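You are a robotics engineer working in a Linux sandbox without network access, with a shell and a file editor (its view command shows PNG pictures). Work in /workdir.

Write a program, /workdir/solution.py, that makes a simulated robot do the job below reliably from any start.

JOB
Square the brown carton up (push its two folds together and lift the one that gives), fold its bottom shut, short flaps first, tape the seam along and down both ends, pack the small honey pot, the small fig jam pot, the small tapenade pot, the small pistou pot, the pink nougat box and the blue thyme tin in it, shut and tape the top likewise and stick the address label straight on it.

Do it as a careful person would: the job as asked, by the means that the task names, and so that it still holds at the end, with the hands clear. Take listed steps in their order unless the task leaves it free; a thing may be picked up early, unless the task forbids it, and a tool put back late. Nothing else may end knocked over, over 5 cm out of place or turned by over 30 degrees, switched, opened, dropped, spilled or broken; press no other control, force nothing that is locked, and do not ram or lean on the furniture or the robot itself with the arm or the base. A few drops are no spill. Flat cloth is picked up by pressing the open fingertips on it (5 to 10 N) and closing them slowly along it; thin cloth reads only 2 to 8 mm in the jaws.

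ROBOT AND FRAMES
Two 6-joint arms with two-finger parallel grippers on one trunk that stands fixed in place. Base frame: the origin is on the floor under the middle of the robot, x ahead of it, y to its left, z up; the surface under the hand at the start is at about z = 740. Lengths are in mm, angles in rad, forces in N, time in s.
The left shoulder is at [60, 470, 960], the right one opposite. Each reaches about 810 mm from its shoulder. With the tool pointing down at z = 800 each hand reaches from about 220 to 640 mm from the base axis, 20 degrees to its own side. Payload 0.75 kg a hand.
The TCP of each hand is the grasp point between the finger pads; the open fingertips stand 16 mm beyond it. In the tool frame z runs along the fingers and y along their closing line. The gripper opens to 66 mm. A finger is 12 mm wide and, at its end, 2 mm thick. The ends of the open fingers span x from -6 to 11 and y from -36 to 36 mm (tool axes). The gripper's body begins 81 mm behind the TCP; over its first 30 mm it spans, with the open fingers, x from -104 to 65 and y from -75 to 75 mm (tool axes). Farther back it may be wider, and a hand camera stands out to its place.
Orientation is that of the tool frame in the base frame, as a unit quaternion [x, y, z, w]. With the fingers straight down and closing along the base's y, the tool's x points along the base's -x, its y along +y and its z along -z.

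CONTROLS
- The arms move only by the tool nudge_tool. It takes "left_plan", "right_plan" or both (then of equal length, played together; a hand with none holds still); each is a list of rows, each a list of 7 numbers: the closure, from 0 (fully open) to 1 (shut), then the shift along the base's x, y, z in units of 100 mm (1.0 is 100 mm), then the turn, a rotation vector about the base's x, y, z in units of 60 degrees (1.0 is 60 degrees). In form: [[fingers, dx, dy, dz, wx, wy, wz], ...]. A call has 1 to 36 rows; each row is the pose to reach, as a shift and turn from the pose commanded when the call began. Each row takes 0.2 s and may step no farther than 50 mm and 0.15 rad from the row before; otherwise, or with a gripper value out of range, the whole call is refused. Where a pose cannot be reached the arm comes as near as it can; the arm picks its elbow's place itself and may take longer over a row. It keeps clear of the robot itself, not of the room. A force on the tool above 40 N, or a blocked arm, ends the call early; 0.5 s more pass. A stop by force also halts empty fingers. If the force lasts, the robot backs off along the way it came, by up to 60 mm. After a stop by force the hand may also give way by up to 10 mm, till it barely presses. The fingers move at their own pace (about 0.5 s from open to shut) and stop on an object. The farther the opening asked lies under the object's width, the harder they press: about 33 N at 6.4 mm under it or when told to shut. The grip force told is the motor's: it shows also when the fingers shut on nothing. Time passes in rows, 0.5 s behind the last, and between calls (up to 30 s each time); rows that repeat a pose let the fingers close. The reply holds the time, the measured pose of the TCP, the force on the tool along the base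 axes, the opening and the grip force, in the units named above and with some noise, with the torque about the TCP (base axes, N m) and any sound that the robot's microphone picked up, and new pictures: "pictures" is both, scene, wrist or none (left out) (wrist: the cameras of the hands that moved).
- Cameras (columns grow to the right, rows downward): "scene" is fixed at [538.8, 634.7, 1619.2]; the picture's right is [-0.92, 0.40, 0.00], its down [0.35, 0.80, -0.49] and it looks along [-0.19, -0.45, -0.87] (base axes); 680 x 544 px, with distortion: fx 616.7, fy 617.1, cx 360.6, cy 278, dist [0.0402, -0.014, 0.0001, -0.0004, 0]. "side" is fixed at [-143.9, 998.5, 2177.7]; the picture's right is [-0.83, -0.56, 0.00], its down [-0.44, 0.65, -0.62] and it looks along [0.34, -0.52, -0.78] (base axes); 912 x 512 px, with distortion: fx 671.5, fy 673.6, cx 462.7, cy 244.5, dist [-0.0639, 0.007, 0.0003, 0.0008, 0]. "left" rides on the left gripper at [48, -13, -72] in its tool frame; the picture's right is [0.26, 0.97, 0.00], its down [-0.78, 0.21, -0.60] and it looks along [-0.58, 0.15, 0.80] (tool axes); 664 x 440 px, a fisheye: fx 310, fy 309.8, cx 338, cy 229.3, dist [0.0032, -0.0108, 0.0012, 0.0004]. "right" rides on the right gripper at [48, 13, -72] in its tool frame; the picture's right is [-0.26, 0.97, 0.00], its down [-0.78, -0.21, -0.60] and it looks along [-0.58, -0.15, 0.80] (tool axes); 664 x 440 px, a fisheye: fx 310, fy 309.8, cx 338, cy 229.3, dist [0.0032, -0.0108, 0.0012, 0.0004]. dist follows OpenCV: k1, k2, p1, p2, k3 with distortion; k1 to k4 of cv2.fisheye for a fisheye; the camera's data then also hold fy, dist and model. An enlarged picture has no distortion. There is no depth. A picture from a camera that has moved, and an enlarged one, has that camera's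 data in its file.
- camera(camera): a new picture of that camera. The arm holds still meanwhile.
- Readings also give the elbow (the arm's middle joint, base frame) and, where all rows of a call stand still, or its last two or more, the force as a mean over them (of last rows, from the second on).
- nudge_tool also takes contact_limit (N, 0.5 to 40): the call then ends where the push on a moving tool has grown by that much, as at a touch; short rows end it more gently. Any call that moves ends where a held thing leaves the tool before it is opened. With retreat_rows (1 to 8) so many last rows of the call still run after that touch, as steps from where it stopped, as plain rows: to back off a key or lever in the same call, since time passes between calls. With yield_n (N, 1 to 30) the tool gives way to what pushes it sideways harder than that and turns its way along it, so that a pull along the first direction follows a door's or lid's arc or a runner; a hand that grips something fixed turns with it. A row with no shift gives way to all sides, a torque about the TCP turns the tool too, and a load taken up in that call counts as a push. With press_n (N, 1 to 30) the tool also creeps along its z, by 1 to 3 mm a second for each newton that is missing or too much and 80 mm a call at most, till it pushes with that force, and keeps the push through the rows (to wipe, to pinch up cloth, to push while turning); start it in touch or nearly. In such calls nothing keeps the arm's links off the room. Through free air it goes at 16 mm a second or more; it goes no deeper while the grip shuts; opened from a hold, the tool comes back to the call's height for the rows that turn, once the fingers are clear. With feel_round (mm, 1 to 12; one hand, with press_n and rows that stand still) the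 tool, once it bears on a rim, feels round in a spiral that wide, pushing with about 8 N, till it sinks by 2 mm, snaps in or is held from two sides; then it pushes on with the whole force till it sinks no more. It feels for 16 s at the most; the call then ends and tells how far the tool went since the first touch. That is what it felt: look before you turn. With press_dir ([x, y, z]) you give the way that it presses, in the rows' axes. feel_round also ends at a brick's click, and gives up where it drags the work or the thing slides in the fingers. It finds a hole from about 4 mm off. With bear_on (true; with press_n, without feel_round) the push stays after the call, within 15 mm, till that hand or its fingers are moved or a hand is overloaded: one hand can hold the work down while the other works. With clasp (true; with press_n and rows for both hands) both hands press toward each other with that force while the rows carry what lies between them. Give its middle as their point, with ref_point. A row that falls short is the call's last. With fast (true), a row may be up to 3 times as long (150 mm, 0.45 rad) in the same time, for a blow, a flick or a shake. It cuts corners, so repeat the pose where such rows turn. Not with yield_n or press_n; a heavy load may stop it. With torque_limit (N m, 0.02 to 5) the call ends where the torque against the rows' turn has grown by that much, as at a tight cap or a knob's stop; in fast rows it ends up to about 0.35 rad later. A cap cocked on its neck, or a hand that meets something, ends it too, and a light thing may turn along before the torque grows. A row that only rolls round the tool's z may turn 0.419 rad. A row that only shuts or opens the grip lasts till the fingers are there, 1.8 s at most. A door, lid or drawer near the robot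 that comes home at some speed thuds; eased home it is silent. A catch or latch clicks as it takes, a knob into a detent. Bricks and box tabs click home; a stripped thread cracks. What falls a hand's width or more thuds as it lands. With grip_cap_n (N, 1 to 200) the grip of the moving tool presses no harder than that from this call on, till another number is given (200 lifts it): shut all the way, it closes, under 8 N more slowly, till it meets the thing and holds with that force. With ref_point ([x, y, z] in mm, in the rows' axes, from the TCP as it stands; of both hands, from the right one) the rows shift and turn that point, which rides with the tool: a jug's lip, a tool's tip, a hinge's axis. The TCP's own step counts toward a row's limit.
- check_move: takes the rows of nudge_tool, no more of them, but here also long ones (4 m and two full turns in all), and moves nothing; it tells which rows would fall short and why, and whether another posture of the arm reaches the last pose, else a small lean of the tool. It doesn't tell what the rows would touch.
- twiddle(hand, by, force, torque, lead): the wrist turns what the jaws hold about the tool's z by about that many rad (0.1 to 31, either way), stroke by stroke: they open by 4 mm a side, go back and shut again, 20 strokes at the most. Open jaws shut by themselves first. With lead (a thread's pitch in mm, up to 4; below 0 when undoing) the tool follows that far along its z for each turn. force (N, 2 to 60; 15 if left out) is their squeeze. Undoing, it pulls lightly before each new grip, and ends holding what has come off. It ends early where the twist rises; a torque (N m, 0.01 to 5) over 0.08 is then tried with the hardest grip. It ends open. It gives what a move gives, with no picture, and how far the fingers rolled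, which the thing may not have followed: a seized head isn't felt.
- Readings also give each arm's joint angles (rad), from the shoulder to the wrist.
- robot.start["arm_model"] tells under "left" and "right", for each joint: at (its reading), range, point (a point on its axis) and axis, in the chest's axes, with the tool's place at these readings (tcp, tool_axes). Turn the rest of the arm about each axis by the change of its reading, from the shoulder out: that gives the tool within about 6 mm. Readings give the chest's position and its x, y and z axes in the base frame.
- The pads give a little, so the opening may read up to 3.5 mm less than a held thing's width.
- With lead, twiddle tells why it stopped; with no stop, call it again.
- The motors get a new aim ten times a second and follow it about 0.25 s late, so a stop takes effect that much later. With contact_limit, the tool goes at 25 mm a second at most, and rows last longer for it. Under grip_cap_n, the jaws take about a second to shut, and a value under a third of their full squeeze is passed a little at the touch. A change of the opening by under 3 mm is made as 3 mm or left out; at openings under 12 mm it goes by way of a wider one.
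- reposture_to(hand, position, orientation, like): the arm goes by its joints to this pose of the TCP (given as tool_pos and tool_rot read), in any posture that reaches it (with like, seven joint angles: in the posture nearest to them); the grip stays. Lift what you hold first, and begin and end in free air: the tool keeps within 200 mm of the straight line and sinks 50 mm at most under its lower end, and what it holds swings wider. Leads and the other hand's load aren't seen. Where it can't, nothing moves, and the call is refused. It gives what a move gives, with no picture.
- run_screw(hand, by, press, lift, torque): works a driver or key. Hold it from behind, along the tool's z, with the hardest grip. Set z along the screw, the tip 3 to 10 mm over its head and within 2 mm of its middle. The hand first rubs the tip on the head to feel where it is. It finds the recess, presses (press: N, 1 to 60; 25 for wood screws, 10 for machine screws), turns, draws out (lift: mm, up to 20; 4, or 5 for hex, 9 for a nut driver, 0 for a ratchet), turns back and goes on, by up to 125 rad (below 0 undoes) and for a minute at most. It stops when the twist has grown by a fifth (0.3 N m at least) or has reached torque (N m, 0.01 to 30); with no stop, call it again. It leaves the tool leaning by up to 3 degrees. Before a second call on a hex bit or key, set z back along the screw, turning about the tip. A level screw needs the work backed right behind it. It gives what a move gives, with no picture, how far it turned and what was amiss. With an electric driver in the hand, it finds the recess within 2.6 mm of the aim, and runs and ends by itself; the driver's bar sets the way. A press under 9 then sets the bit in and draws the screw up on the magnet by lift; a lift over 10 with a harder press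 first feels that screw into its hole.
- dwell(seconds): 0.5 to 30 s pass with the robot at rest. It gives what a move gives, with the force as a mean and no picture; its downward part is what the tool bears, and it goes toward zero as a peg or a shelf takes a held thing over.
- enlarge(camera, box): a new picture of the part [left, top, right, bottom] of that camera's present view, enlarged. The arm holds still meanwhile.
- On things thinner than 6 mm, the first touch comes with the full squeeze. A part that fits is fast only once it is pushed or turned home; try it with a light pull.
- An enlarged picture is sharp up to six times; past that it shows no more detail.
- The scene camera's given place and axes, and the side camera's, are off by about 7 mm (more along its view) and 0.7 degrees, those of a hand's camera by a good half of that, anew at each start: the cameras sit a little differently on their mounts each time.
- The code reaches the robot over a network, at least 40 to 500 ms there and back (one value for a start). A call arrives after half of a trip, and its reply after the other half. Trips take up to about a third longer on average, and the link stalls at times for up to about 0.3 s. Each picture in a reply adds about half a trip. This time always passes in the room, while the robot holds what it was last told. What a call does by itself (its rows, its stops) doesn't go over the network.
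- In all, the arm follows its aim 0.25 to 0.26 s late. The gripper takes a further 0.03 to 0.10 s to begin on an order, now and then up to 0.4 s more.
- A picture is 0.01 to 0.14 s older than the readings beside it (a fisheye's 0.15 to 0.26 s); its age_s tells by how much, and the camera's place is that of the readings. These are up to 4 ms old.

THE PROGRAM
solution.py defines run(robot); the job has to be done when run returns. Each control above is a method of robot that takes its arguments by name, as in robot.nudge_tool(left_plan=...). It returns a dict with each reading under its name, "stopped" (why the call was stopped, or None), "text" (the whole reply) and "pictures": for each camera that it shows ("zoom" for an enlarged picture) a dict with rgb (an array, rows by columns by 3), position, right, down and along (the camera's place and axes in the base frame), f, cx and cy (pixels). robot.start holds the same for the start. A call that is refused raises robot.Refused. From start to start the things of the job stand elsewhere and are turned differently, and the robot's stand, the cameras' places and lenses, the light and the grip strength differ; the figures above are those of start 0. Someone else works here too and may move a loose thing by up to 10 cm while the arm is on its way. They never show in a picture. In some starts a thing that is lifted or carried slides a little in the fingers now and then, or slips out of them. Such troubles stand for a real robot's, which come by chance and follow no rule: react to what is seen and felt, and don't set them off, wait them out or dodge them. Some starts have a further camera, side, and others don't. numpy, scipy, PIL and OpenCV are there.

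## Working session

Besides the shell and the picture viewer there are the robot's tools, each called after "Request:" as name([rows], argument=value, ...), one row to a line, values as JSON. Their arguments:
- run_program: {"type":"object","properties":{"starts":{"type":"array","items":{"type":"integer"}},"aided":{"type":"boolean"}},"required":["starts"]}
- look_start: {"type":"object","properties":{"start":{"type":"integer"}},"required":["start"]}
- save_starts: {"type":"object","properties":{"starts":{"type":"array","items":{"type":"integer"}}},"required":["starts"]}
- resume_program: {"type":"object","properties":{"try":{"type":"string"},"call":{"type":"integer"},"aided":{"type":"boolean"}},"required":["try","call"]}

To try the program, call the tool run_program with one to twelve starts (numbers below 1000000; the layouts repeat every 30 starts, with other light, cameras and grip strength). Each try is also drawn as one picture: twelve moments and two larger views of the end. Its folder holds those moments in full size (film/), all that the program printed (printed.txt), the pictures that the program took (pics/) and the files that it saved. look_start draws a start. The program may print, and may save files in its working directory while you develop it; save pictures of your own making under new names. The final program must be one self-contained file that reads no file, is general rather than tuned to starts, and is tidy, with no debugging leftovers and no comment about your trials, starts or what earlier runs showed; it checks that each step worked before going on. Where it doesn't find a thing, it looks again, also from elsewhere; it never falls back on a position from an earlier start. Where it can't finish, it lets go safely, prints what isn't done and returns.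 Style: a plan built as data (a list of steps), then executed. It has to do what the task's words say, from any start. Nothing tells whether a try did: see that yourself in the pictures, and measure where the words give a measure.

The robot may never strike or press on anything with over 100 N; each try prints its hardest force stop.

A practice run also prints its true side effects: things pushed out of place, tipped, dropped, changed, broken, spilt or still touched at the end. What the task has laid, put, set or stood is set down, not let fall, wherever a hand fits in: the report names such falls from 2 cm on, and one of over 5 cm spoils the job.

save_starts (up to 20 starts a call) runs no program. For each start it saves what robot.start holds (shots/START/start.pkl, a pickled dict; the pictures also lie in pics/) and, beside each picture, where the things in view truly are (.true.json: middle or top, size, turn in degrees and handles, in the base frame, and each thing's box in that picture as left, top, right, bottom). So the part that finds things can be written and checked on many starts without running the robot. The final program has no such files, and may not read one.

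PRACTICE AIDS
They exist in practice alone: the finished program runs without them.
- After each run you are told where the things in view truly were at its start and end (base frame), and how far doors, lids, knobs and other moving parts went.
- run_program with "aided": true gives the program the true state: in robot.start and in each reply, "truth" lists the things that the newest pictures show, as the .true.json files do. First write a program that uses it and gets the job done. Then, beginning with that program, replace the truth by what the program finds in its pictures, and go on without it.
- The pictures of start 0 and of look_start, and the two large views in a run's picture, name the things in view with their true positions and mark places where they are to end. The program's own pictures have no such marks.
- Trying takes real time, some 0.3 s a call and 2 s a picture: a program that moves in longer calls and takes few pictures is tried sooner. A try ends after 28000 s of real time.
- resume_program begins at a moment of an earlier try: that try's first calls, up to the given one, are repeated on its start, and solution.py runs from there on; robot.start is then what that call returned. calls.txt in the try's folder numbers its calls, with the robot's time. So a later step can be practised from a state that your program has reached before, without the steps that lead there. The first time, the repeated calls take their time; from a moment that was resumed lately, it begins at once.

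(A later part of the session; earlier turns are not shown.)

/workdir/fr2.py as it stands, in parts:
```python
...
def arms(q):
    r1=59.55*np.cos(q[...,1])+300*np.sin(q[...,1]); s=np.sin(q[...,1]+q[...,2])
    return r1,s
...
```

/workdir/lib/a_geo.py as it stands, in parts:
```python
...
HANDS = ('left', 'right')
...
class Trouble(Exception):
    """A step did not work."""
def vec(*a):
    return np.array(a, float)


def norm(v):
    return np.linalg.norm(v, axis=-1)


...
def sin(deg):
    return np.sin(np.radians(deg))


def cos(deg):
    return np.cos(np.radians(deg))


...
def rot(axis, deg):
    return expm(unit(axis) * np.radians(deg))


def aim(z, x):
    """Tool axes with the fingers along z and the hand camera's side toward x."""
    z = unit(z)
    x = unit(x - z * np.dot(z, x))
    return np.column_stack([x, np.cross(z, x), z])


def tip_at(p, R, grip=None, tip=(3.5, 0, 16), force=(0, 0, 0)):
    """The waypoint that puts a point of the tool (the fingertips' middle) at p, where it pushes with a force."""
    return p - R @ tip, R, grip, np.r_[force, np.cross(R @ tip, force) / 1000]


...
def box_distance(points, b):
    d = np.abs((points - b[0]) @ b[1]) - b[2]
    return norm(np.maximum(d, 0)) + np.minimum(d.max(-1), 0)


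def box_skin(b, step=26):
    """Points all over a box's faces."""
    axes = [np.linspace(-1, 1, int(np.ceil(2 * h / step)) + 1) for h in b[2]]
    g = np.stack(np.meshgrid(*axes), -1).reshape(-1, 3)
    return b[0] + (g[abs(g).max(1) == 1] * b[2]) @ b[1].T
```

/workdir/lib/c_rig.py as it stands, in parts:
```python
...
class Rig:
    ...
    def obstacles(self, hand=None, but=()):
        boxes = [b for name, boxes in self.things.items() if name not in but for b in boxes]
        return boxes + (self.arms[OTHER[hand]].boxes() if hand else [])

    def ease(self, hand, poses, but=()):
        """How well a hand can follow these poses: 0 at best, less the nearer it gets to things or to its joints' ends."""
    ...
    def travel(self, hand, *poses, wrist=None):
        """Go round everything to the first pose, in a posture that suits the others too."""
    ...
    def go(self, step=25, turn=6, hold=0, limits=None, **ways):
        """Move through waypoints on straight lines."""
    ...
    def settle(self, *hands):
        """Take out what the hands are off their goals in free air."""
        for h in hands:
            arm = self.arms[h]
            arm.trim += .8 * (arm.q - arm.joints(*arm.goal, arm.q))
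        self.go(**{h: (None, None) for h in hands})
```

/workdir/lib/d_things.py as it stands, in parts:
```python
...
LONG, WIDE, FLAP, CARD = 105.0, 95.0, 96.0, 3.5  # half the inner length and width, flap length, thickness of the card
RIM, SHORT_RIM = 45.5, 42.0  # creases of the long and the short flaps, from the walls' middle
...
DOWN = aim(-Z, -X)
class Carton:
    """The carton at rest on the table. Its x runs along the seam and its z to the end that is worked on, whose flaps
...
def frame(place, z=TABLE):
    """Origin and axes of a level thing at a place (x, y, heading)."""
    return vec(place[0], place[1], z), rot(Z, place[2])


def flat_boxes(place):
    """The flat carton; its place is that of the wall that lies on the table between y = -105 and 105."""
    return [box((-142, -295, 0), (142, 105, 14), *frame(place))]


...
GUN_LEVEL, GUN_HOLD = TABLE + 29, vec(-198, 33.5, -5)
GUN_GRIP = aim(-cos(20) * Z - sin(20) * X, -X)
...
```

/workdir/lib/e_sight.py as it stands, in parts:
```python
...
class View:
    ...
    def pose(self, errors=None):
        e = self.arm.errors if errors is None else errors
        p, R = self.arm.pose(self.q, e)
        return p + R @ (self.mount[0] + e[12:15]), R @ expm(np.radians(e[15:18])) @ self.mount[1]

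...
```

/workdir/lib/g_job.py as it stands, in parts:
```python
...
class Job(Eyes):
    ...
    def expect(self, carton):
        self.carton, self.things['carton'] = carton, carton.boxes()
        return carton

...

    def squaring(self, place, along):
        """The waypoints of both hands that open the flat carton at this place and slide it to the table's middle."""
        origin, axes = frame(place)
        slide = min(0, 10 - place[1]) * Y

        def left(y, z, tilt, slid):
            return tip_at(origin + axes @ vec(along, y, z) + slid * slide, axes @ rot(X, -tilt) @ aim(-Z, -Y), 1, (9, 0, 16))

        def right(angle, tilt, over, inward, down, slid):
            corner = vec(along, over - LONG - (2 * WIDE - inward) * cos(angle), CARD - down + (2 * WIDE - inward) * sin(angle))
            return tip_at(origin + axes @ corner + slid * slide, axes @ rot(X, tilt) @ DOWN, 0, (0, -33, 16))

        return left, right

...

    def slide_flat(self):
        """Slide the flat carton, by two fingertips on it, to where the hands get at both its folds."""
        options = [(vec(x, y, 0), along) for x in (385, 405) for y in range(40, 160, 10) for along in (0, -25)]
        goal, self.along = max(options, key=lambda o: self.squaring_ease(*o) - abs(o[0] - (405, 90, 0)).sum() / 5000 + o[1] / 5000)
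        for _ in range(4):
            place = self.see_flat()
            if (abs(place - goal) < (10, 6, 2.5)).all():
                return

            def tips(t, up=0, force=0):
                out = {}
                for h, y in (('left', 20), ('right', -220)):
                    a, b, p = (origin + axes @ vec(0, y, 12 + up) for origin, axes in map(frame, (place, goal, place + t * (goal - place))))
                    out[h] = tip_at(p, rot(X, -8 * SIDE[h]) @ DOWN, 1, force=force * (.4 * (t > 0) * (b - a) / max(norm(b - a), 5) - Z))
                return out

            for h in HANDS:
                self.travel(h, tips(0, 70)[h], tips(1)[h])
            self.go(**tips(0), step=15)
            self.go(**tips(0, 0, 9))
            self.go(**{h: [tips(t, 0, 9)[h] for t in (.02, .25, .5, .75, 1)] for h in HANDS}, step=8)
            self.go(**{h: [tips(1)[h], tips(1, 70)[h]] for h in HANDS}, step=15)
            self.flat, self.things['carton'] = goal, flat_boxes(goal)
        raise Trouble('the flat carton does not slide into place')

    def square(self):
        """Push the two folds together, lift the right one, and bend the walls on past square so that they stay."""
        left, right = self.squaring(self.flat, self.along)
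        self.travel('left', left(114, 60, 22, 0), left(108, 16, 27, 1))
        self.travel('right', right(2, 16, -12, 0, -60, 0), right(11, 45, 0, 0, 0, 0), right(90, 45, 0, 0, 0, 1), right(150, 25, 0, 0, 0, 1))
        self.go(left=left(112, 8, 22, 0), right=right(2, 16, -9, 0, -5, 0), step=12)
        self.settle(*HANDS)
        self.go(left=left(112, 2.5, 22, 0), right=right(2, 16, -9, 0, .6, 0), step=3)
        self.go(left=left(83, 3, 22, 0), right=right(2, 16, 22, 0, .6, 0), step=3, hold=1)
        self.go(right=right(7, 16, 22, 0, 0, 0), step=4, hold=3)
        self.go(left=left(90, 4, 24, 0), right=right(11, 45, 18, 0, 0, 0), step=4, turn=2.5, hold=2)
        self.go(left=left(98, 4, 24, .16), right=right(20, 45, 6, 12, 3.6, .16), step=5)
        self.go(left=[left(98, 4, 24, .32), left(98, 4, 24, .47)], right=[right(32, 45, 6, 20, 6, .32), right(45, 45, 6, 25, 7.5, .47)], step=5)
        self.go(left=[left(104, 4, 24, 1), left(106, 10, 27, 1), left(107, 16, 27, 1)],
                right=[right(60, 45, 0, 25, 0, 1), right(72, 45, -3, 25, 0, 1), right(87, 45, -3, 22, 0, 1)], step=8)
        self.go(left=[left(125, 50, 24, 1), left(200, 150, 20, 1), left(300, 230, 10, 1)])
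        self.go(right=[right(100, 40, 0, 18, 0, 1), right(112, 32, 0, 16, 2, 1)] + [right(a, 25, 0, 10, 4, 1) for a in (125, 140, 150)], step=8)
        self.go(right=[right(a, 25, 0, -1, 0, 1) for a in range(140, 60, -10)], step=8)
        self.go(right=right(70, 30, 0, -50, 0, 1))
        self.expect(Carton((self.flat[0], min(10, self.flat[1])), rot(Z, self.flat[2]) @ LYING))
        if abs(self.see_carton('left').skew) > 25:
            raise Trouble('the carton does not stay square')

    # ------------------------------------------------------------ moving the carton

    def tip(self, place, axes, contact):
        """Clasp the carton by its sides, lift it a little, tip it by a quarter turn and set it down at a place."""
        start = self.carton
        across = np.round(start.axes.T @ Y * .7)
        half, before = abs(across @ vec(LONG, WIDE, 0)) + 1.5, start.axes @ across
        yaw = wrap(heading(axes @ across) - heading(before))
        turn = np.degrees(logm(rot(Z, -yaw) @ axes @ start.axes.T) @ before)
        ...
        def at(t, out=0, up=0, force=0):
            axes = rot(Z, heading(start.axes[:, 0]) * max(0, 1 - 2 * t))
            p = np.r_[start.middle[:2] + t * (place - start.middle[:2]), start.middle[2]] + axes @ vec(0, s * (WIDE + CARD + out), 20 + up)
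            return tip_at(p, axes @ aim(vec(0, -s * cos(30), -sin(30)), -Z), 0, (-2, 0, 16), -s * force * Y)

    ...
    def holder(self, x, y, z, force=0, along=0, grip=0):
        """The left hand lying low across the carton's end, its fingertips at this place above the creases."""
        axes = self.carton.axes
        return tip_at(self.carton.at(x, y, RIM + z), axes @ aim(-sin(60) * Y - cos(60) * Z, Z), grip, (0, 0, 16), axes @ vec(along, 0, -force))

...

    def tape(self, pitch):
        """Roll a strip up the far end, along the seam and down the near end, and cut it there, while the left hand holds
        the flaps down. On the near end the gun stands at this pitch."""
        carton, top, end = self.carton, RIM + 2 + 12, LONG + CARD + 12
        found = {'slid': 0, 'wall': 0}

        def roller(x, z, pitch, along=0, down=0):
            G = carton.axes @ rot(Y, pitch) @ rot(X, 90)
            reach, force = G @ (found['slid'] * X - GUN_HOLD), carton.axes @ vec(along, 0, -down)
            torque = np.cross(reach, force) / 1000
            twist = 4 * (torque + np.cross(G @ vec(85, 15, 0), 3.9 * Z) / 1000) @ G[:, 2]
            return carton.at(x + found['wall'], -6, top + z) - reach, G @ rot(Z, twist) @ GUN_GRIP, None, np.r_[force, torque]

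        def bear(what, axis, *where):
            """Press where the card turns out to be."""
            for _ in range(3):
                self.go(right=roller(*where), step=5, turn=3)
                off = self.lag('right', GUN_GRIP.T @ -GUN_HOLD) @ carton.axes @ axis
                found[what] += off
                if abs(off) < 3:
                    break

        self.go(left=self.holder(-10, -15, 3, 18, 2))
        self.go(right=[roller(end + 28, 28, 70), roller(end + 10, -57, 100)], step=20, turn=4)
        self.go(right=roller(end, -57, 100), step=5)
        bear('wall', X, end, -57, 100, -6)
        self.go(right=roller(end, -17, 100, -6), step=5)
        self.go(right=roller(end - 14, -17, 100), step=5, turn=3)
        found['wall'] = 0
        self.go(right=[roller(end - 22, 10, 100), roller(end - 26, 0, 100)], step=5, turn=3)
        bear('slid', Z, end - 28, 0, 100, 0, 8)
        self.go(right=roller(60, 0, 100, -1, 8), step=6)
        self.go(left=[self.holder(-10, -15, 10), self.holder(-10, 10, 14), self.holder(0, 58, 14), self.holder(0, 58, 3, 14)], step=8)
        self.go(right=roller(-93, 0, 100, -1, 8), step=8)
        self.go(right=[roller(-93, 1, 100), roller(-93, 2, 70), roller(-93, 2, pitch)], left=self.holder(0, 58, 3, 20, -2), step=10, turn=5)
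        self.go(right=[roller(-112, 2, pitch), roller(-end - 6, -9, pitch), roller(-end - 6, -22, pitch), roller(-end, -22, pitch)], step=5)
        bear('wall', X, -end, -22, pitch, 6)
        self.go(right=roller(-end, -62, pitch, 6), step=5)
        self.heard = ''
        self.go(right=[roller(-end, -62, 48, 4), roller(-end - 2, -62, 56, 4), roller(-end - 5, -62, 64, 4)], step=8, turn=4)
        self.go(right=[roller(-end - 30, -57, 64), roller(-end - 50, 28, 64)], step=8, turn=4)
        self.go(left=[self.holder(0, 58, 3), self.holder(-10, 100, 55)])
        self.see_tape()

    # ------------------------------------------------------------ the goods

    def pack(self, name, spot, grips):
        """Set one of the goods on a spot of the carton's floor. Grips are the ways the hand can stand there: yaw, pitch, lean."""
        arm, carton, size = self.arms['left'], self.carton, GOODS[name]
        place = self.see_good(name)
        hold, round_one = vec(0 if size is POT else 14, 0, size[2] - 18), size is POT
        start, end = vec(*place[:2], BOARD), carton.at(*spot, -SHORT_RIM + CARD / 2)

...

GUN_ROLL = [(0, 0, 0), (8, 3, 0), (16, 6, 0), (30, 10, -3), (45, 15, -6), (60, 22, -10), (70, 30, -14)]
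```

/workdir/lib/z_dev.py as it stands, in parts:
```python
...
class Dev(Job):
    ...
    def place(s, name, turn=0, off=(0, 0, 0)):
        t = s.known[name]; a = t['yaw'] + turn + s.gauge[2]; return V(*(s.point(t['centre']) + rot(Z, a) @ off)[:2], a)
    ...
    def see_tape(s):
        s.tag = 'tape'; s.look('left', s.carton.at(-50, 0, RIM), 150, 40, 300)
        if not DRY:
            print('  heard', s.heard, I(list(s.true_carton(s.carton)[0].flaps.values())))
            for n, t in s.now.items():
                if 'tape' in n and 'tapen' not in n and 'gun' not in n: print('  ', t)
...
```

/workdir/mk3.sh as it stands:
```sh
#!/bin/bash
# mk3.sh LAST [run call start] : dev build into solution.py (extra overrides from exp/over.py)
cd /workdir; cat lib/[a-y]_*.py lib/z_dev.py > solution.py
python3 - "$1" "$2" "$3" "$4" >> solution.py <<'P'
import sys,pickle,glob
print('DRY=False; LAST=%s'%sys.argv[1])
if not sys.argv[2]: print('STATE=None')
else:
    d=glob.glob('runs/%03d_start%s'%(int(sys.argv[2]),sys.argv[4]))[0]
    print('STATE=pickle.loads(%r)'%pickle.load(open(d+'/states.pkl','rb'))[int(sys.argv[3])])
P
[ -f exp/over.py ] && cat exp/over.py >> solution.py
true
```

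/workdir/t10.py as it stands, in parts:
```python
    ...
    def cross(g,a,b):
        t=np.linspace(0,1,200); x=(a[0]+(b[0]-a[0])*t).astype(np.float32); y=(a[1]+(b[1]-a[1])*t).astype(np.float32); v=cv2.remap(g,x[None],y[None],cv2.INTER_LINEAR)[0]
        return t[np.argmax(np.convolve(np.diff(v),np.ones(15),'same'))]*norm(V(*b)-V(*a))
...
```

```bash
cd /workdir; for r in 046 047 048 050; do echo "== $r"; cut -c1-220 runs/${r}_*/printed.txt | head -60; done | head -150
```

```text
== 046
#144 roller lag [ 11. -10.  -3.] rot [-1.4 -0.2 -0.5] inhand z7.4 y3.5 Tz -0.34 Fz -5.7 gap 23.1 [404.0, 49.0, 881.0] 179.0
#145 roller lag [ 9. -7. -1.] rot [-0.9  0.1 -0.6] inhand z6.6 y3.6 Tz -0.19 Fz -9.2 gap 23.1 [404.0, 49.0, 881.0] 179.0
   #146 ['heard: rip']
#146 roller lag [ 15. -10.  -2.] rot [-1.7  0.1 -1.8] inhand z7.5 y3.1 Tz -0.94 Fz -5.9 gap 23.1 [404.0, 49.0, 881.0] 179.0
SAVED ontop 147
#148  [ 3 -4 21] [ 4 -5  0] [368.0, 51.0, 881.0] -180.0 90 Bb=90 Bf=90 Bl=90 Br=90 Tf=2 Wl=88
#149 roller lag [13. -6. -1.] rot [-1.   0.1 -1.9] inhand z3.6 y3.9 Tz -0.92 Fz -4.4 gap 22.4 [368.0, 51.0, 881.0] -180.0
   #150 ['heard: rip']
#150 roller lag [15. -9. -2.] rot [-1.4  0.2 -1.8] inhand z10.3 y4.3 Tz -0.73 Fz -5.3 gap 24.1 [364.0, 51.0, 881.0] 179.0
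#151 roller lag [ 21. -11.  -2.] rot [-1.8  0.4 -1.7] inhand z12.1 y5.7 Tz -0.96 Fz -4.1 gap 24.4 [349.0, 53.0, 881.0] 177.0
#152 roller lag [17. -9. -3.] rot [-1.5  0.1 -1.6] inhand z15.3 y6.2 Tz -0.76 Fz -5.5 gap 25.7 [330.0, 57.0, 881.0] 174.0
#153 roller lag [ 24. -11.  -3.] rot [-2.3  0.4 -2.3] inhand z16.5 y6.4 Tz -1.07 Fz -5.8 gap 25.7 [313.0, 62.0, 881.0] 172.0
#154 roller lag [ 30. -12.  -1.] rot [-2.8  0.8 -2.5] inhand z20.7 y6.3 Tz -1.31 Fz -4.7 gap 28.1 [313.0, 62.0, 881.0] 172.0
SAVED along 155
   #156 ['heard: rip, rip']
#156 roller lag [17. -1. 12.] rot [-1.2  1.3 -2.6] inhand z20.3 y5.1 Tz -0.54 Fz 1.5 gap 27.7 [312.0, 62.0, 881.0] 172.0
   #157 ['heard: rip']
#157 roller lag [ 4.  5. 11.] rot [-0.2  1.5 -1.6] inhand z7.4 y4.4 Tz -0.11 Fz -0.7 gap 23.1 [312.0, 62.0, 881.0] 172.0
   #158 ['heard: rip']
#158 roller lag [ 3.  4. 11.] rot [-0.6  1.1 -1.8] inhand z3.4 y4.9 Tz -0.08 Fz -2.6 gap 22.1 [312.0, 62.0, 881.0] 172.0
#159 roller lag [ 4.  5. 11.] rot [-1.   0.9 -2.1] inhand z2.0 y4.6 Tz -0.05 Fz 1.7 gap 21.8 [312.0, 62.0, 881.0] 172.0
SAVED end 160
== 047
#144 roller lag [ 9. -7. -2.] rot [-1.2 -0.2 -0.2] inhand z5.8 y3.3 Tz -0.19 Fz -5.8 gap 22.8 [404.0, 49.0, 881.0] 179.0
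   #146 ['heard: rip']
#146 roller lag [ 22. -12.   2.] rot [-1.9  0.2 -2.2] inhand z9.3 y4.7 Tz -0.81 Fz -2.8 gap 23.4 [403.0, 49.0, 881.0] 179.0
#147 roller lag [21. -7. 13.] rot [-1.4  1.6 -3. ] inhand z9.1 y3.7 Tz -0.91 Fz 1.1 gap 23.8 [402.0, 49.0, 881.0] 180.0
SAVED ontop 148
#149  [ 3 -5 21] [ 3 -2  5] [340.0, 51.0, 881.0] -180.0 90 Bb=90 Bf=90 Bl=90 Br=90 Wl=88
   #150 ['heard: rip']
#150 roller lag [15. -9.  0.] rot [-1.3 -0.  -1.9] inhand z4.2 y4.2 Tz -0.69 Fz -4.2 gap 22.4 [340.0, 51.0, 881.0] -180.0
   #151 ['heard: rip']
#151 roller lag [ 20. -10.  -0.] rot [-1.7  0.4 -2.1] inhand z10.8 y5.1 Tz -0.91 Fz -4.3 gap 24.1 [340.0, 51.0, 881.0] -180.0
#152 roller lag [ 22. -11.  -2.] rot [-2.   0.2 -2.1] inhand z12.0 y6.2 Tz -0.90 Fz -4.5 gap 24.4 [322.0, 55.0, 881.0] 177.0
#153 roller lag [ 24. -11.  -2.] rot [-2.1  0.3 -2.1] inhand z15.1 y6.5 Tz -0.95 Fz -5.1 gap 25.4 [308.0, 59.0, 881.0] 173.0
SAVED along 154
   #155 ['heard: rip, rip']
#155 roller lag [ 5.  5. 12.] rot [-0.1  1.6 -1.9] inhand z12.2 y3.2 Tz -0.20 Fz 0.7 gap 24.8 [308.0, 59.0, 881.0] 173.0
   #156 ['heard: rip']
#156 roller lag [ 3.  4. 11.] rot [-0.5  1.1 -1.9] inhand z5.5 y2.5 Tz -0.06 Fz -2.3 gap 22.8 [308.0, 59.0, 881.0] 173.0
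#157 roller lag [ 4.  4. 11.] rot [-1.   1.  -2.1] inhand z4.2 y2.1 Tz -0.22 Fz 2.5 gap 22.4 [308.0, 59.0, 881.0] 173.0
   #158 ['heard: rip']
#158 roller lag [ 4.  6. 15.] rot [-1.3  1.1 -2.6] inhand z4.1 y2.2 Tz -0.34 Fz 4.2 gap 22.4 [308.0, 59.0, 881.0] 173.0
#159 roller lag [ 4. 10. 23.] rot [-1.9  2.3 -3.7] inhand z5.4 y1.9 Tz -0.71 Fz 6.3 gap 22.4 [308.0, 59.0, 881.0] 173.0
#160 roller lag [ 4. 11. 25.] rot [-1.7  2.3 -4. ] inhand z9.4 y1.4 Tz -0.94 Fz 6.1 gap 23.8 [308.0, 59.0, 881.0] 173.0
   #161 ['heard: rip']
#161 roller lag [ 6. 10. 25.] rot [-1.9  2.3 -4.2] inhand z15.3 y2.5 Tz -1.08 Fz 7.6 gap 25.7 [308.0, 59.0, 881.0] 173.0
SAVED end 162
#163 roller lag [10. 14. 34.] rot [-1.8  3.5 -5.1] inhand z15.9 y2.7 Tz -1.33 Fz 1.6 gap 25.7 [308.0, 59.0, 881.0] 173.0
#165 roller lag [11. 15. 38.] rot [-1.5  4.1 -5.7] inhand z16.9 y3.4 Tz -1.33 Fz 4.3 gap 26.4 [308.0, 59.0, 881.0] 173.0
#167 roller lag [17. 17. 36.] rot [-0.6  4.4 -6.4] inhand z21.7 y3.6 Tz -1.77 Fz 10.7 gap 28.4 [308.0, 60.0, 881.0] 173.0
#169 roller lag [17. 25. 49.] rot [-0.3  6.3 -7.9] inhand z24.1 y4.1 Tz -2.29 Fz 16.5 gap 29.7 [309.0, 68.0, 881.0] 173.0
== 048
#144 roller lag [ 9. -7. -2.] inhand z6.1 y3.7 slid 5 ROLLER [116.   2.   3.] Tz -0.19 Fz -5.4 gap 23.1 [404.0, 49.0, 881.0] 179.0
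#145 roller lag [ 4. -5. -0.] inhand z0.4 y3.8 slid 6 ROLLER [90.  6. 18.] Tz 0.03 Fz -9.0 gap 21.8 [404.0, 49.0, 881.0] 179.0
#147 roller lag [ 0. -1. -1.] inhand z0.5 y4.4 slid 7 ROLLER [63. 12. 16.] Tz 0.13 Fz -3.0 gap 21.8 [404.0, 49.0, 881.0] 179.0
   #148 ['heard: snap, rip']
#148 roller lag [ 3.  3. 16.] inhand z-0.6 y2.4 slid 6 ROLLER [62.  9. 14.] Tz 0.31 Fz 2.9 gap 21.8 [404.0, 49.0, 881.0] 179.0
SAVED ontop 149
#150  [ 3 -5 20] [ 2 -3 17] [404.0, 49.0, 881.0] 179.0 90 Bb=90 Bf=90 Bl=90 Br=90 Wl=88 Wr=88
   #151 ['heard: rip']
#151 roller lag [ 1.  3. 20.] inhand z-0.9 y3.1 slid 6 ROLLER [27. 11. 14.] Tz 0.46 Fz 4.0 gap 21.8 [404.0, 49.0, 881.0] 179.0
   #152 ['heard: rip']
#152 roller lag [ 1.  5. 21.] inhand z-0.9 y2.6 slid 6 ROLLER [-4. 12. 14.] Tz 0.54 Fz 4.7 gap 21.8 [404.0, 49.0, 881.0] 179.0
   #153 ['heard: rip']
#153 roller lag [ 0.  4. 21.] inhand z-0.8 y2.6 slid 7 ROLLER [-34.  13.  14.] Tz 0.50 Fz 3.3 gap 21.8 [404.0, 49.0, 881.0] 179.0
   #154 ['heard: rip']
#154 roller lag [ 2.  5. 21.] inhand z-0.2 y2.3 slid 7 ROLLER [-60.  13.  13.] Tz 0.48 Fz 4.6 gap 21.8 [404.0, 49.0, 881.0] 179.0
SAVED along 155
   #156 ['heard: rip']
#156 roller lag [ 5.  8. 22.] inhand z-0.1 y1.6 slid 8 ROLLER [-73.  15.  13.] Tz -0.24 Fz 4.7 gap 21.8 [404.0, 47.0, 881.0] 179.0
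#157 roller lag [ 6.  6. 19.] inhand z0.5 y1.0 slid 9 ROLLER [-81.  13.  12.] Tz -0.38 Fz 0.3 gap 21.8 [404.0, 46.0, 881.0] 179.0
   #158 ['heard: rip']
#158 roller lag [ 7.  7. 16.] inhand z1.4 y0.4 slid 9 ROLLER [-90.  12.  13.] Tz -0.68 Fz 2.4 gap 21.8 [404.0, 46.0, 881.0] 179.0
#159 roller lag [ 7.  7. 20.] inhand z1.8 y0.1 slid 9 ROLLER [-94.  10.  13.] Tz -0.71 Fz 5.2 gap 21.8 [404.0, 46.0, 881.0] 179.0
#160 roller lag [ 3. 10. 24.] inhand z4.2 y-0.7 slid 8 ROLLER [-89.  12.  12.] Tz -0.74 Fz 6.4 gap 22.4 [404.0, 46.0, 881.0] 179.0
   #161 ['heard: rip']
#161 roller lag [ 3. 10. 23.] inhand z9.2 y-0.9 slid 8 ROLLER [-79.   9.  12.] Tz -0.90 Fz 7.7 gap 23.8 [404.0, 46.0, 881.0] 179.0
#162 roller lag [ 6. 10. 24.] inhand z15.4 y0.3 slid 8 ROLLER [-69.  13.  13.] Tz -1.15 Fz 7.0 gap 25.7 [404.0, 46.0, 881.0] 179.0
SAVED end 163
   #164 ['heard: rip']
#164 roller lag [ 9. 13. 32.] inhand z15.3 y0.4 slid 8 ROLLER [-56.  15.  12.] Tz -1.21 Fz 0.9 gap 25.7 [404.0, 46.0, 881.0] 179.0
   #166 ['heard: rip']
#166 roller lag [10. 16. 37.] inhand z16.1 y0.3 slid 7 ROLLER [-49.  15.  12.] Tz -1.39 Fz 5.2 gap 25.7 [404.0, 49.0, 881.0] 179.0
#168 roller lag [13. 18. 35.] inhand z21.2 y1.9 slid 8 ROLLER [-33.  20.  14.] Tz -1.50 Fz 10.5 gap 27.7 [404.0, 51.0, 881.0] 179.0
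#170 roller lag [19. 23. 47.] inhand z23.4 y1.7 slid 8 ROLLER [-22.  19.  13.] Tz -2.17 Fz 17.2 gap 29.4 [404.0, 55.0, 881.0] 179.0
== 050
#127 lag [ 1. -0.  1.] inhand z-0.1 y-0.2 slid -1 ROLLER [ 180. -403. -160.] Tw 0.03 gap 21.8 [404.0, 49.0, 881.0] 179.0
#129 lag [1. 1. 2.] inhand z0.3 y-1.0 slid -2 ROLLER [ 172. -395.  -68.] Tw -0.25 gap 21.8 [404.0, 49.0, 881.0] 179.0
SAVED gun 129
#130  [2 0 0] [-1 -1  1] [404.0, 49.0, 881.0] 179.0 90 Bb=90 Bf=88 Bl=90 Br=90 Wb=92 Wr=88
#131 lag [-0. -2. -1.] inhand z-0.5 y-0.7 slid -2 ROLLER [128.  -1. -44.] Tw 0.17 gap 21.8 [404.0, 49.0, 881.0] 179.0
   #132 ['heard: rip']
#132 lag [-13.  -4.   7.] inhand z8.5 y-1.2 slid 1 ROLLER [121.  -0. -45.] Tw 1.01 gap 23.4 [404.0, 49.0, 881.0] 179.0
   #133 ['heard: rip']
#133 lag [-14.  -4.   3.] inhand z9.0 y-1.2 slid 0 ROLLER [121.  -0. -29.] Tw 0.95 gap 23.8 [404.0, 49.0, 881.0] 179.0
   #134 ['heard: rip']
#134 lag [-14.  -5.   3.] inhand z8.8 y-1.3 slid 1 ROLLER [120.   0. -10.] Tw 0.99 gap 23.8 [404.0, 49.0, 881.0] 179.0
   #135 ['heard: rip']
#135 lag [-1.  1. -1.] inhand z0.7 y-2.0 slid 2 ROLLER [98.  8. 17.] Tw 0.01 gap 21.8 [404.0, 49.0, 881.0] 179.0
#136 lag [5. 3. 3.] inhand z-2.4 y-1.4 slid 1 ROLLER [96.  8. 14.] Tw -0.90 gap 21.8 [404.0, 49.0, 881.0] 179.0
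   #137 ['heard: rip']
#137 lag [3. 1. 2.] inhand z-2.0 y-1.6 slid 3 ROLLER [61.  8. 12.] Tw -0.49 gap 21.8 [404.0, 48.0, 881.0] 179.0
#138  [1 1 0] [-1  0  3] [404.0, 48.0, 881.0] 179.0 90 Bb=90 Bf=90 Bl=90 Br=90 Wl=88 Wr=88
   #139 ['heard: rip, rip, rip']
#139 lag [6. 2. 3.] inhand z-2.4 y-0.2 slid 3 ROLLER [-91.   7.  13.] Tw -0.66 gap 21.8 [404.0, 48.0, 881.0] 179.0
SAVED along 139
#140 lag [1. 3. 4.] inhand z-1.7 y-0.1 slid 5 ROLLER [-89.   7.  13.] Tw -0.39 gap 21.8 [404.0, 48.0, 881.0] 179.0
#141 lag [-1.  4.  3.] inhand z-1.9 y0.1 slid 6 ROLLER [-123.    8.  -12.] Tw -0.41 gap 21.8 [404.0, 48.0, 881.0] 179.0
   #142 ['heard: rip']
#142 lag [ 6.  3. 10.] inhand z-10.6 y-1.6 slid 8 ROLLER [-122.   15.  -19.] Tw -1.28 gap 24.4 [404.0, 48.0, 881.0] 179.0
   #143 ['heard: rip']
#143 lag [ 8.  2. 11.] inhand z-11.8 y-1.9 slid 8 ROLLER [-123.   15.  -42.] Tw -1.16 gap 24.4 [404.0, 48.0, 881.0] 179.0
#144 lag [ 8.  3. 11.] inhand z-11.7 y-1.8 slid 8 ROLLER [-123.   16.  -61.] Tw -1.11 gap 24.8 [404.0, 48.0, 881.0] 179.0
SAVED end 145
   #146 ['heard: snap']
#146 lag [12. -0. 10.] inhand z-11.9 y-2.0 slid 8 ROLLER [-125.   13.  -62.] Tw -0.35 gap 24.8 [404.0, 49.0, 881.0] 179.0
#147 lag [11.  3. 13.] inhand z-11.6 y-1.7 slid 7 ROLLER [-130.   14.  -55.] Tw -0.39 gap 24.8 [404.0, 49.0, 881.0] 179.0
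#148 lag [ 7.  7. 10.] inhand z-11.2 y-2.1 slid 7 ROLLER [-138.   18.  -54.] Tw -0.58 gap 24.4 [404.0, 50.0, 881.0] 179.0
#149 lag [ 5.  8. 12.] inhand z-11.2 y-1.5 slid 7 ROLLER [-146.   16.  -49.] Tw -0.51 gap 24.4 [404.0, 52.0, 881.0] 179.0
#151 lag [1. 2. 3.] inhand z-7.8 y-1.0 slid 8 ROLLER [-178.    7.  -56.] Tw -0.28 gap 23.4 [404.0, 52.0, 881.0] 179.0
#152 lag [0. 1. 1.] inhand z-7.8 y-0.8 slid 9 ROLLER [-209.    7.   16.] Tw -0.05 gap 23.4 [404.0, 52.0, 881.0] 179.0
```

```bash
cd /workdir
python3 - <<'E'
import re
s=open('lib/g_job.py').read()
a=s.index("    def squaring(self, place, along):"); b=s.index("    def slide_flat(self):")
s=s[:a]+'''    def squaring(self, place, along, angle, press=0, bend=0, off=(0, 0), up=(0, 0)):
        """Both hands at the folds of the carton, which lay flat at this place and is open by an angle. The right one presses
        toward the wall's foot and bends the creases; the left one holds against it and slides the carton toward the table's middle."""
        origin, axes = frame(place)
        slide = min(0, 10 - place[1]) * np.interp(angle, (20, 60), (0, 1))
        force = press * vec(0, cos(angle), -sin(angle)) + bend * vec(0, sin(angle), cos(angle))
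        against = force[1] - .4 * force[2] * np.interp(angle, (15, 25, 60, 70, 86), (0, 1, 1, 0, -.5))
        left = vec(along, LONG + CARD * sin(angle) + off[0] + slide, 2.5 + up[0])
        right = vec(along, slide - LONG - 2 * WIDE * cos(angle) - off[1], CARD + 2 * WIDE * sin(angle) + up[1])
        tilts = np.interp(angle, (5, 80), (22, 28)), np.interp(angle, (7, 12, 87, 112, 125), (16, 45, 45, 32, 25))
        return {'left': tip_at(origin + axes @ left, axes @ rot(X, -tilts[0]) @ aim(-Z, -Y), 1, (9, 0, 16), axes @ (-max(against, 0) * Y)),
                'right': tip_at(origin + axes @ right, axes @ rot(X, tilts[1]) @ DOWN, 0, (0, -33, 16), axes @ force)}

    def squaring_ease(self, place, along):
        way = [self.squaring(place, along, 2, off=(8, 10))] + [self.squaring(place, along, a) for a in (12, 20, 32, 50, 86)]
        rim = box_skin(flat_boxes(place)[0], 15)
        room = min(box_distance(rim, b).min() for b in self.obstacles(but=('table', 'carton')))
        return sum(self.ease(h, [w[h] for w in way], ['carton']) for h in HANDS) - max(0, .4 - room / 40) ** 2

'''+s[b:]
a=s.index("    def square(self):"); b=s.index("        self.expect(Carton((self.flat[0], min(10")
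s=s[:a]+'''    def square(self):
        """Push the two folds together, lift the right one, and bend the walls on past square so that they stay."""
        def hands(*state, **more):
            return self.squaring(self.flat, self.along, *state, **more)

        def opening(*angles):
            way = [hands(a, np.interp(a, (60, 86, 95, 135), (16, 25, 25, 8)), .089 * min(a, 62) + cos(a)) for a in angles]
            return {h: [w[h] for w in way] for h in HANDS}

        for h in HANDS:
            self.travel(h, hands(2, off=(9, 12), up=(60, 60))[h], *opening(12, 50, 86, 135)[h])
        self.go(**hands(2, off=(7, 9), up=(6, 5)), step=12)
        self.settle(*HANDS)
        self.go(**hands(2, off=(7, 9)), step=3)
        self.go(**hands(2), step=3)
        self.go(**hands(2, 16), hold=1)
        self.go(**opening(7), step=3, hold=1)
        self.go(**opening(12), step=4, turn=2.5)
        self.go(**opening(20, 30), step=6)
        if abs(norm(self.arms['left'].tip((9, 0, 16)) - self.arms['right'].tip((0, -33, 16))) - 387) > 7:
            self.go(**hands(30), step=10)
            self.go(**hands(2, off=(15, 25)), step=10)
            self.go(**hands(2, off=(15, 25), up=(60, 60)))
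            raise Trouble('the flat carton does not open')
        self.go(**opening(45, 60, 72, 86), step=8)
        self.go(left=hands(86, off=(14, 0))['left'], right=opening(94)['right'], step=5)
        self.go(left=[hands(86, off=(y, 0), up=(z, 0))['left'] for y, z in ((22, 45), (95, 150), (190, 230))])
        self.go(right=opening(102, 112, 125, 139)['right'], step=8)
        self.go(right=[hands(a, 8 * t, 3 * t)['right'] for a, t in ((130, 1), (115, .7), (100, .5), (90, .2), (80, 0), (72, 0))], step=8)
        self.go(right=hands(72, up=(0, 50))['right'])
'''+s[b:]
a=s.index("    def tape(self, pitch):"); b=s.index("    # ------------------------------------------------------------ the goods")
s=s[:a]+'''    def tape(self, pitch):
        """Roll a strip up the far end, along the seam and down the near end, and cut it there, while the left hand holds
        the flaps down. On the near end the gun stands at this pitch."""
        arm, carton, top, end = self.arms['right'], self.carton, RIM + 2 + 12, LONG + CARD + 12
        found, snug = {'slid': 0, 'wall': 0}, arm.gap

        def roller(x, z, pitch, along=0, down=0):
            G = carton.axes @ rot(Y, pitch) @ rot(X, 90)
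            reach, force = G @ (found['slid'] * X - GUN_HOLD), carton.axes @ vec(along, 0, -down)
            torque = np.cross(reach, force) / 1000
            twist = 4 * (torque + np.cross(G @ vec(85, 15, 0), 3.9 * Z) / 1000) @ G[:, 2]
            return carton.at(x + found['wall'], -7, top + z) - reach, G @ rot(Z, twist) @ GUN_GRIP, None, np.r_[force, torque]

        def roller_now(sense):
            """Where the roller is on the carton. A gun that is turned in the grip pries the fingers apart."""
            twist = sense * np.interp(arm.gap - snug, (0, .5, 6), (0, 4, 21))
            p, R = arm.pose()
            return (p + R @ GUN_GRIP.T @ rot(Z, twist) @ (found['slid'] * X - GUN_HOLD) - carton.at(0, 0, top)) @ carton.axes

        def leg(sense, heights, pitch):
            """Press the roller on an end wall where that turns out to be, and roll it along."""
            x = sense * end
            self.go(right=[roller(x, heights[0], pitch), roller(x, heights[0], pitch, -6 * sense)], step=5, turn=3)
            found['wall'] = np.clip(roller_now(sense)[0] - x, -10, 10)
            self.heard = ''
            self.go(right=[roller(x, z, pitch, -6 * sense) for z in heights], step=5)
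            if 'rip' not in self.heard:
                print('NO RIP')

        x, y, _ = (self.arms['left'].tip() - carton.middle) @ carton.axes
        self.go(left=self.holder(x, y, 3, 18, 2))
        self.go(right=[roller(end + 28, 28, 70), roller(end + 10, -57, 100)], step=20, turn=4)
        leg(1, (-57, -18), 100)
        self.go(right=[roller(end - 8, -18, 100), roller(end - 8, 14, 100), roller(end - 26, 14, 100)], step=6, turn=3)
        self.go(right=[roller(end - 26, 0, 100), roller(end - 28, 0, 100, 0, 8)], step=5, turn=3)
        found.update(slid=np.clip(roller_now(0)[2], -8, 15), wall=0)
        self.go(right=[roller(end - 28, 0, 100, 0, 8), roller(60, 0, 100, -1, 8)], step=6)
        self.go(left=[self.holder(x, y, 10), self.holder(x, 10, 14), self.holder(0, 58, 14), self.holder(0, 58, 3, 14)], step=8)
        self.go(right=roller(-93, 0, 100, -1, 8), step=8)
        self.go(right=[roller(-93, 1, 100), roller(-93, 2, 70), roller(-93, 2, pitch)], left=self.holder(0, 58, 3, 20, -2), step=10, turn=5)
        self.go(right=[roller(-112, 2, pitch), roller(-end - 6, -9, pitch), roller(-end - 6, -20, pitch)], step=5)
        leg(-1, (-20, -60), pitch)
        self.go(right=[roller(-end, -60, 48, 4), roller(-end - 2, -60, 56, 4), roller(-end - 5, -60, 64, 4)], step=8, turn=4)
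        self.go(right=[roller(-end - 30, -55, 64), roller(-end - 50, 28, 64)], step=8, turn=4)
        self.go(left=[self.holder(0, 58, 3), self.holder(-10, 100, 55)])
        self.see_tape()

'''+s[b:]
open('lib/g_job.py','w').write(s)
E
./mk3.sh 10; export OMP_NUM_THREADS=1; time python3 dry3.py 3 9 10 23 28 5 24 17
```

```text
sim 331 s, cpu 37 s
2 r LIMIT 1 5:-6 #13 [[38,61,35,6,79,37],[38,65,37,7,73,36]]
3 l fig jam pot 2 23:-6 28:2 #31 
3 l honey pot 3 24:-5 28:0 3:1 #32 
3 l pistou pot 2 9:-3 17:2 #32 
3 l tapenade pot 2 24:-2 10:3 #32 
3 l thyme tin 1 17:2 #31 
3 r feeder 1 10:-1 #23 
8 r feeder 1 24:-1 #124 
9 r card 8 3:-22 9:-22 10:-22 23:-22 28:-22 #127 
10 r card 1 17:4 #146 
10 r feeder 1 24:-1 #149 
real	2m8.885s
user	3m1.448s
sys	0m0.826s
```

```bash
cd /workdir; python3 - <<'E'
s=open('lib/g_job.py').read()
s=s.replace("slide = min(0, 10 - place[1]) * np.interp","slide = (SQUARED_Y - place[1]) * np.interp")
s=s.replace("np.interp(angle, (5, 80), (22, 28))","np.interp(angle, (60, 84), (22, 28))")
s=s.replace("self.expect(Carton((self.flat[0], min(10, self.flat[1])),","self.expect(Carton((self.flat[0], SQUARED_Y),")
s=s.replace("GUN_ROLL = [","SQUARED_Y = -8\nGUN_ROLL = [")
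s=s.replace("hands(86, off=(14, 0))['left']","hands(86, off=(14, 0), up=(3, 0))['left']").replace("((22, 45), (95, 150)","((18, 45), (95, 150)")
open('lib/g_job.py','w').write(s)
E
./mk3.sh 4; export OMP_NUM_THREADS=1; time python3 dry3.py; ./mk3.sh 10
```

```text
sim 110 s, cpu 3 s
2 r LIMIT 1 5:-6 #13 [[38,61,35,6,79,37],[38,65,37,7,73,36]]
3 l fig jam pot 2 23:-4 29:3 #32 
3 l honey pot 3 18:-4 4:2 24:5 #32 
3 l thyme tin 3 0:4 17:4 20:4 #23 
3 r feeder 2 10:-1 16:-1 #23 
real	0m56.272s
user	1m34.449s
sys	0m0.499s
```

```bash
cd /workdir; sed -i 's/SQUARED_Y = -8/SQUARED_Y = -14/' lib/g_job.py; ./mk3.sh 10
```

```text
(no output)
```

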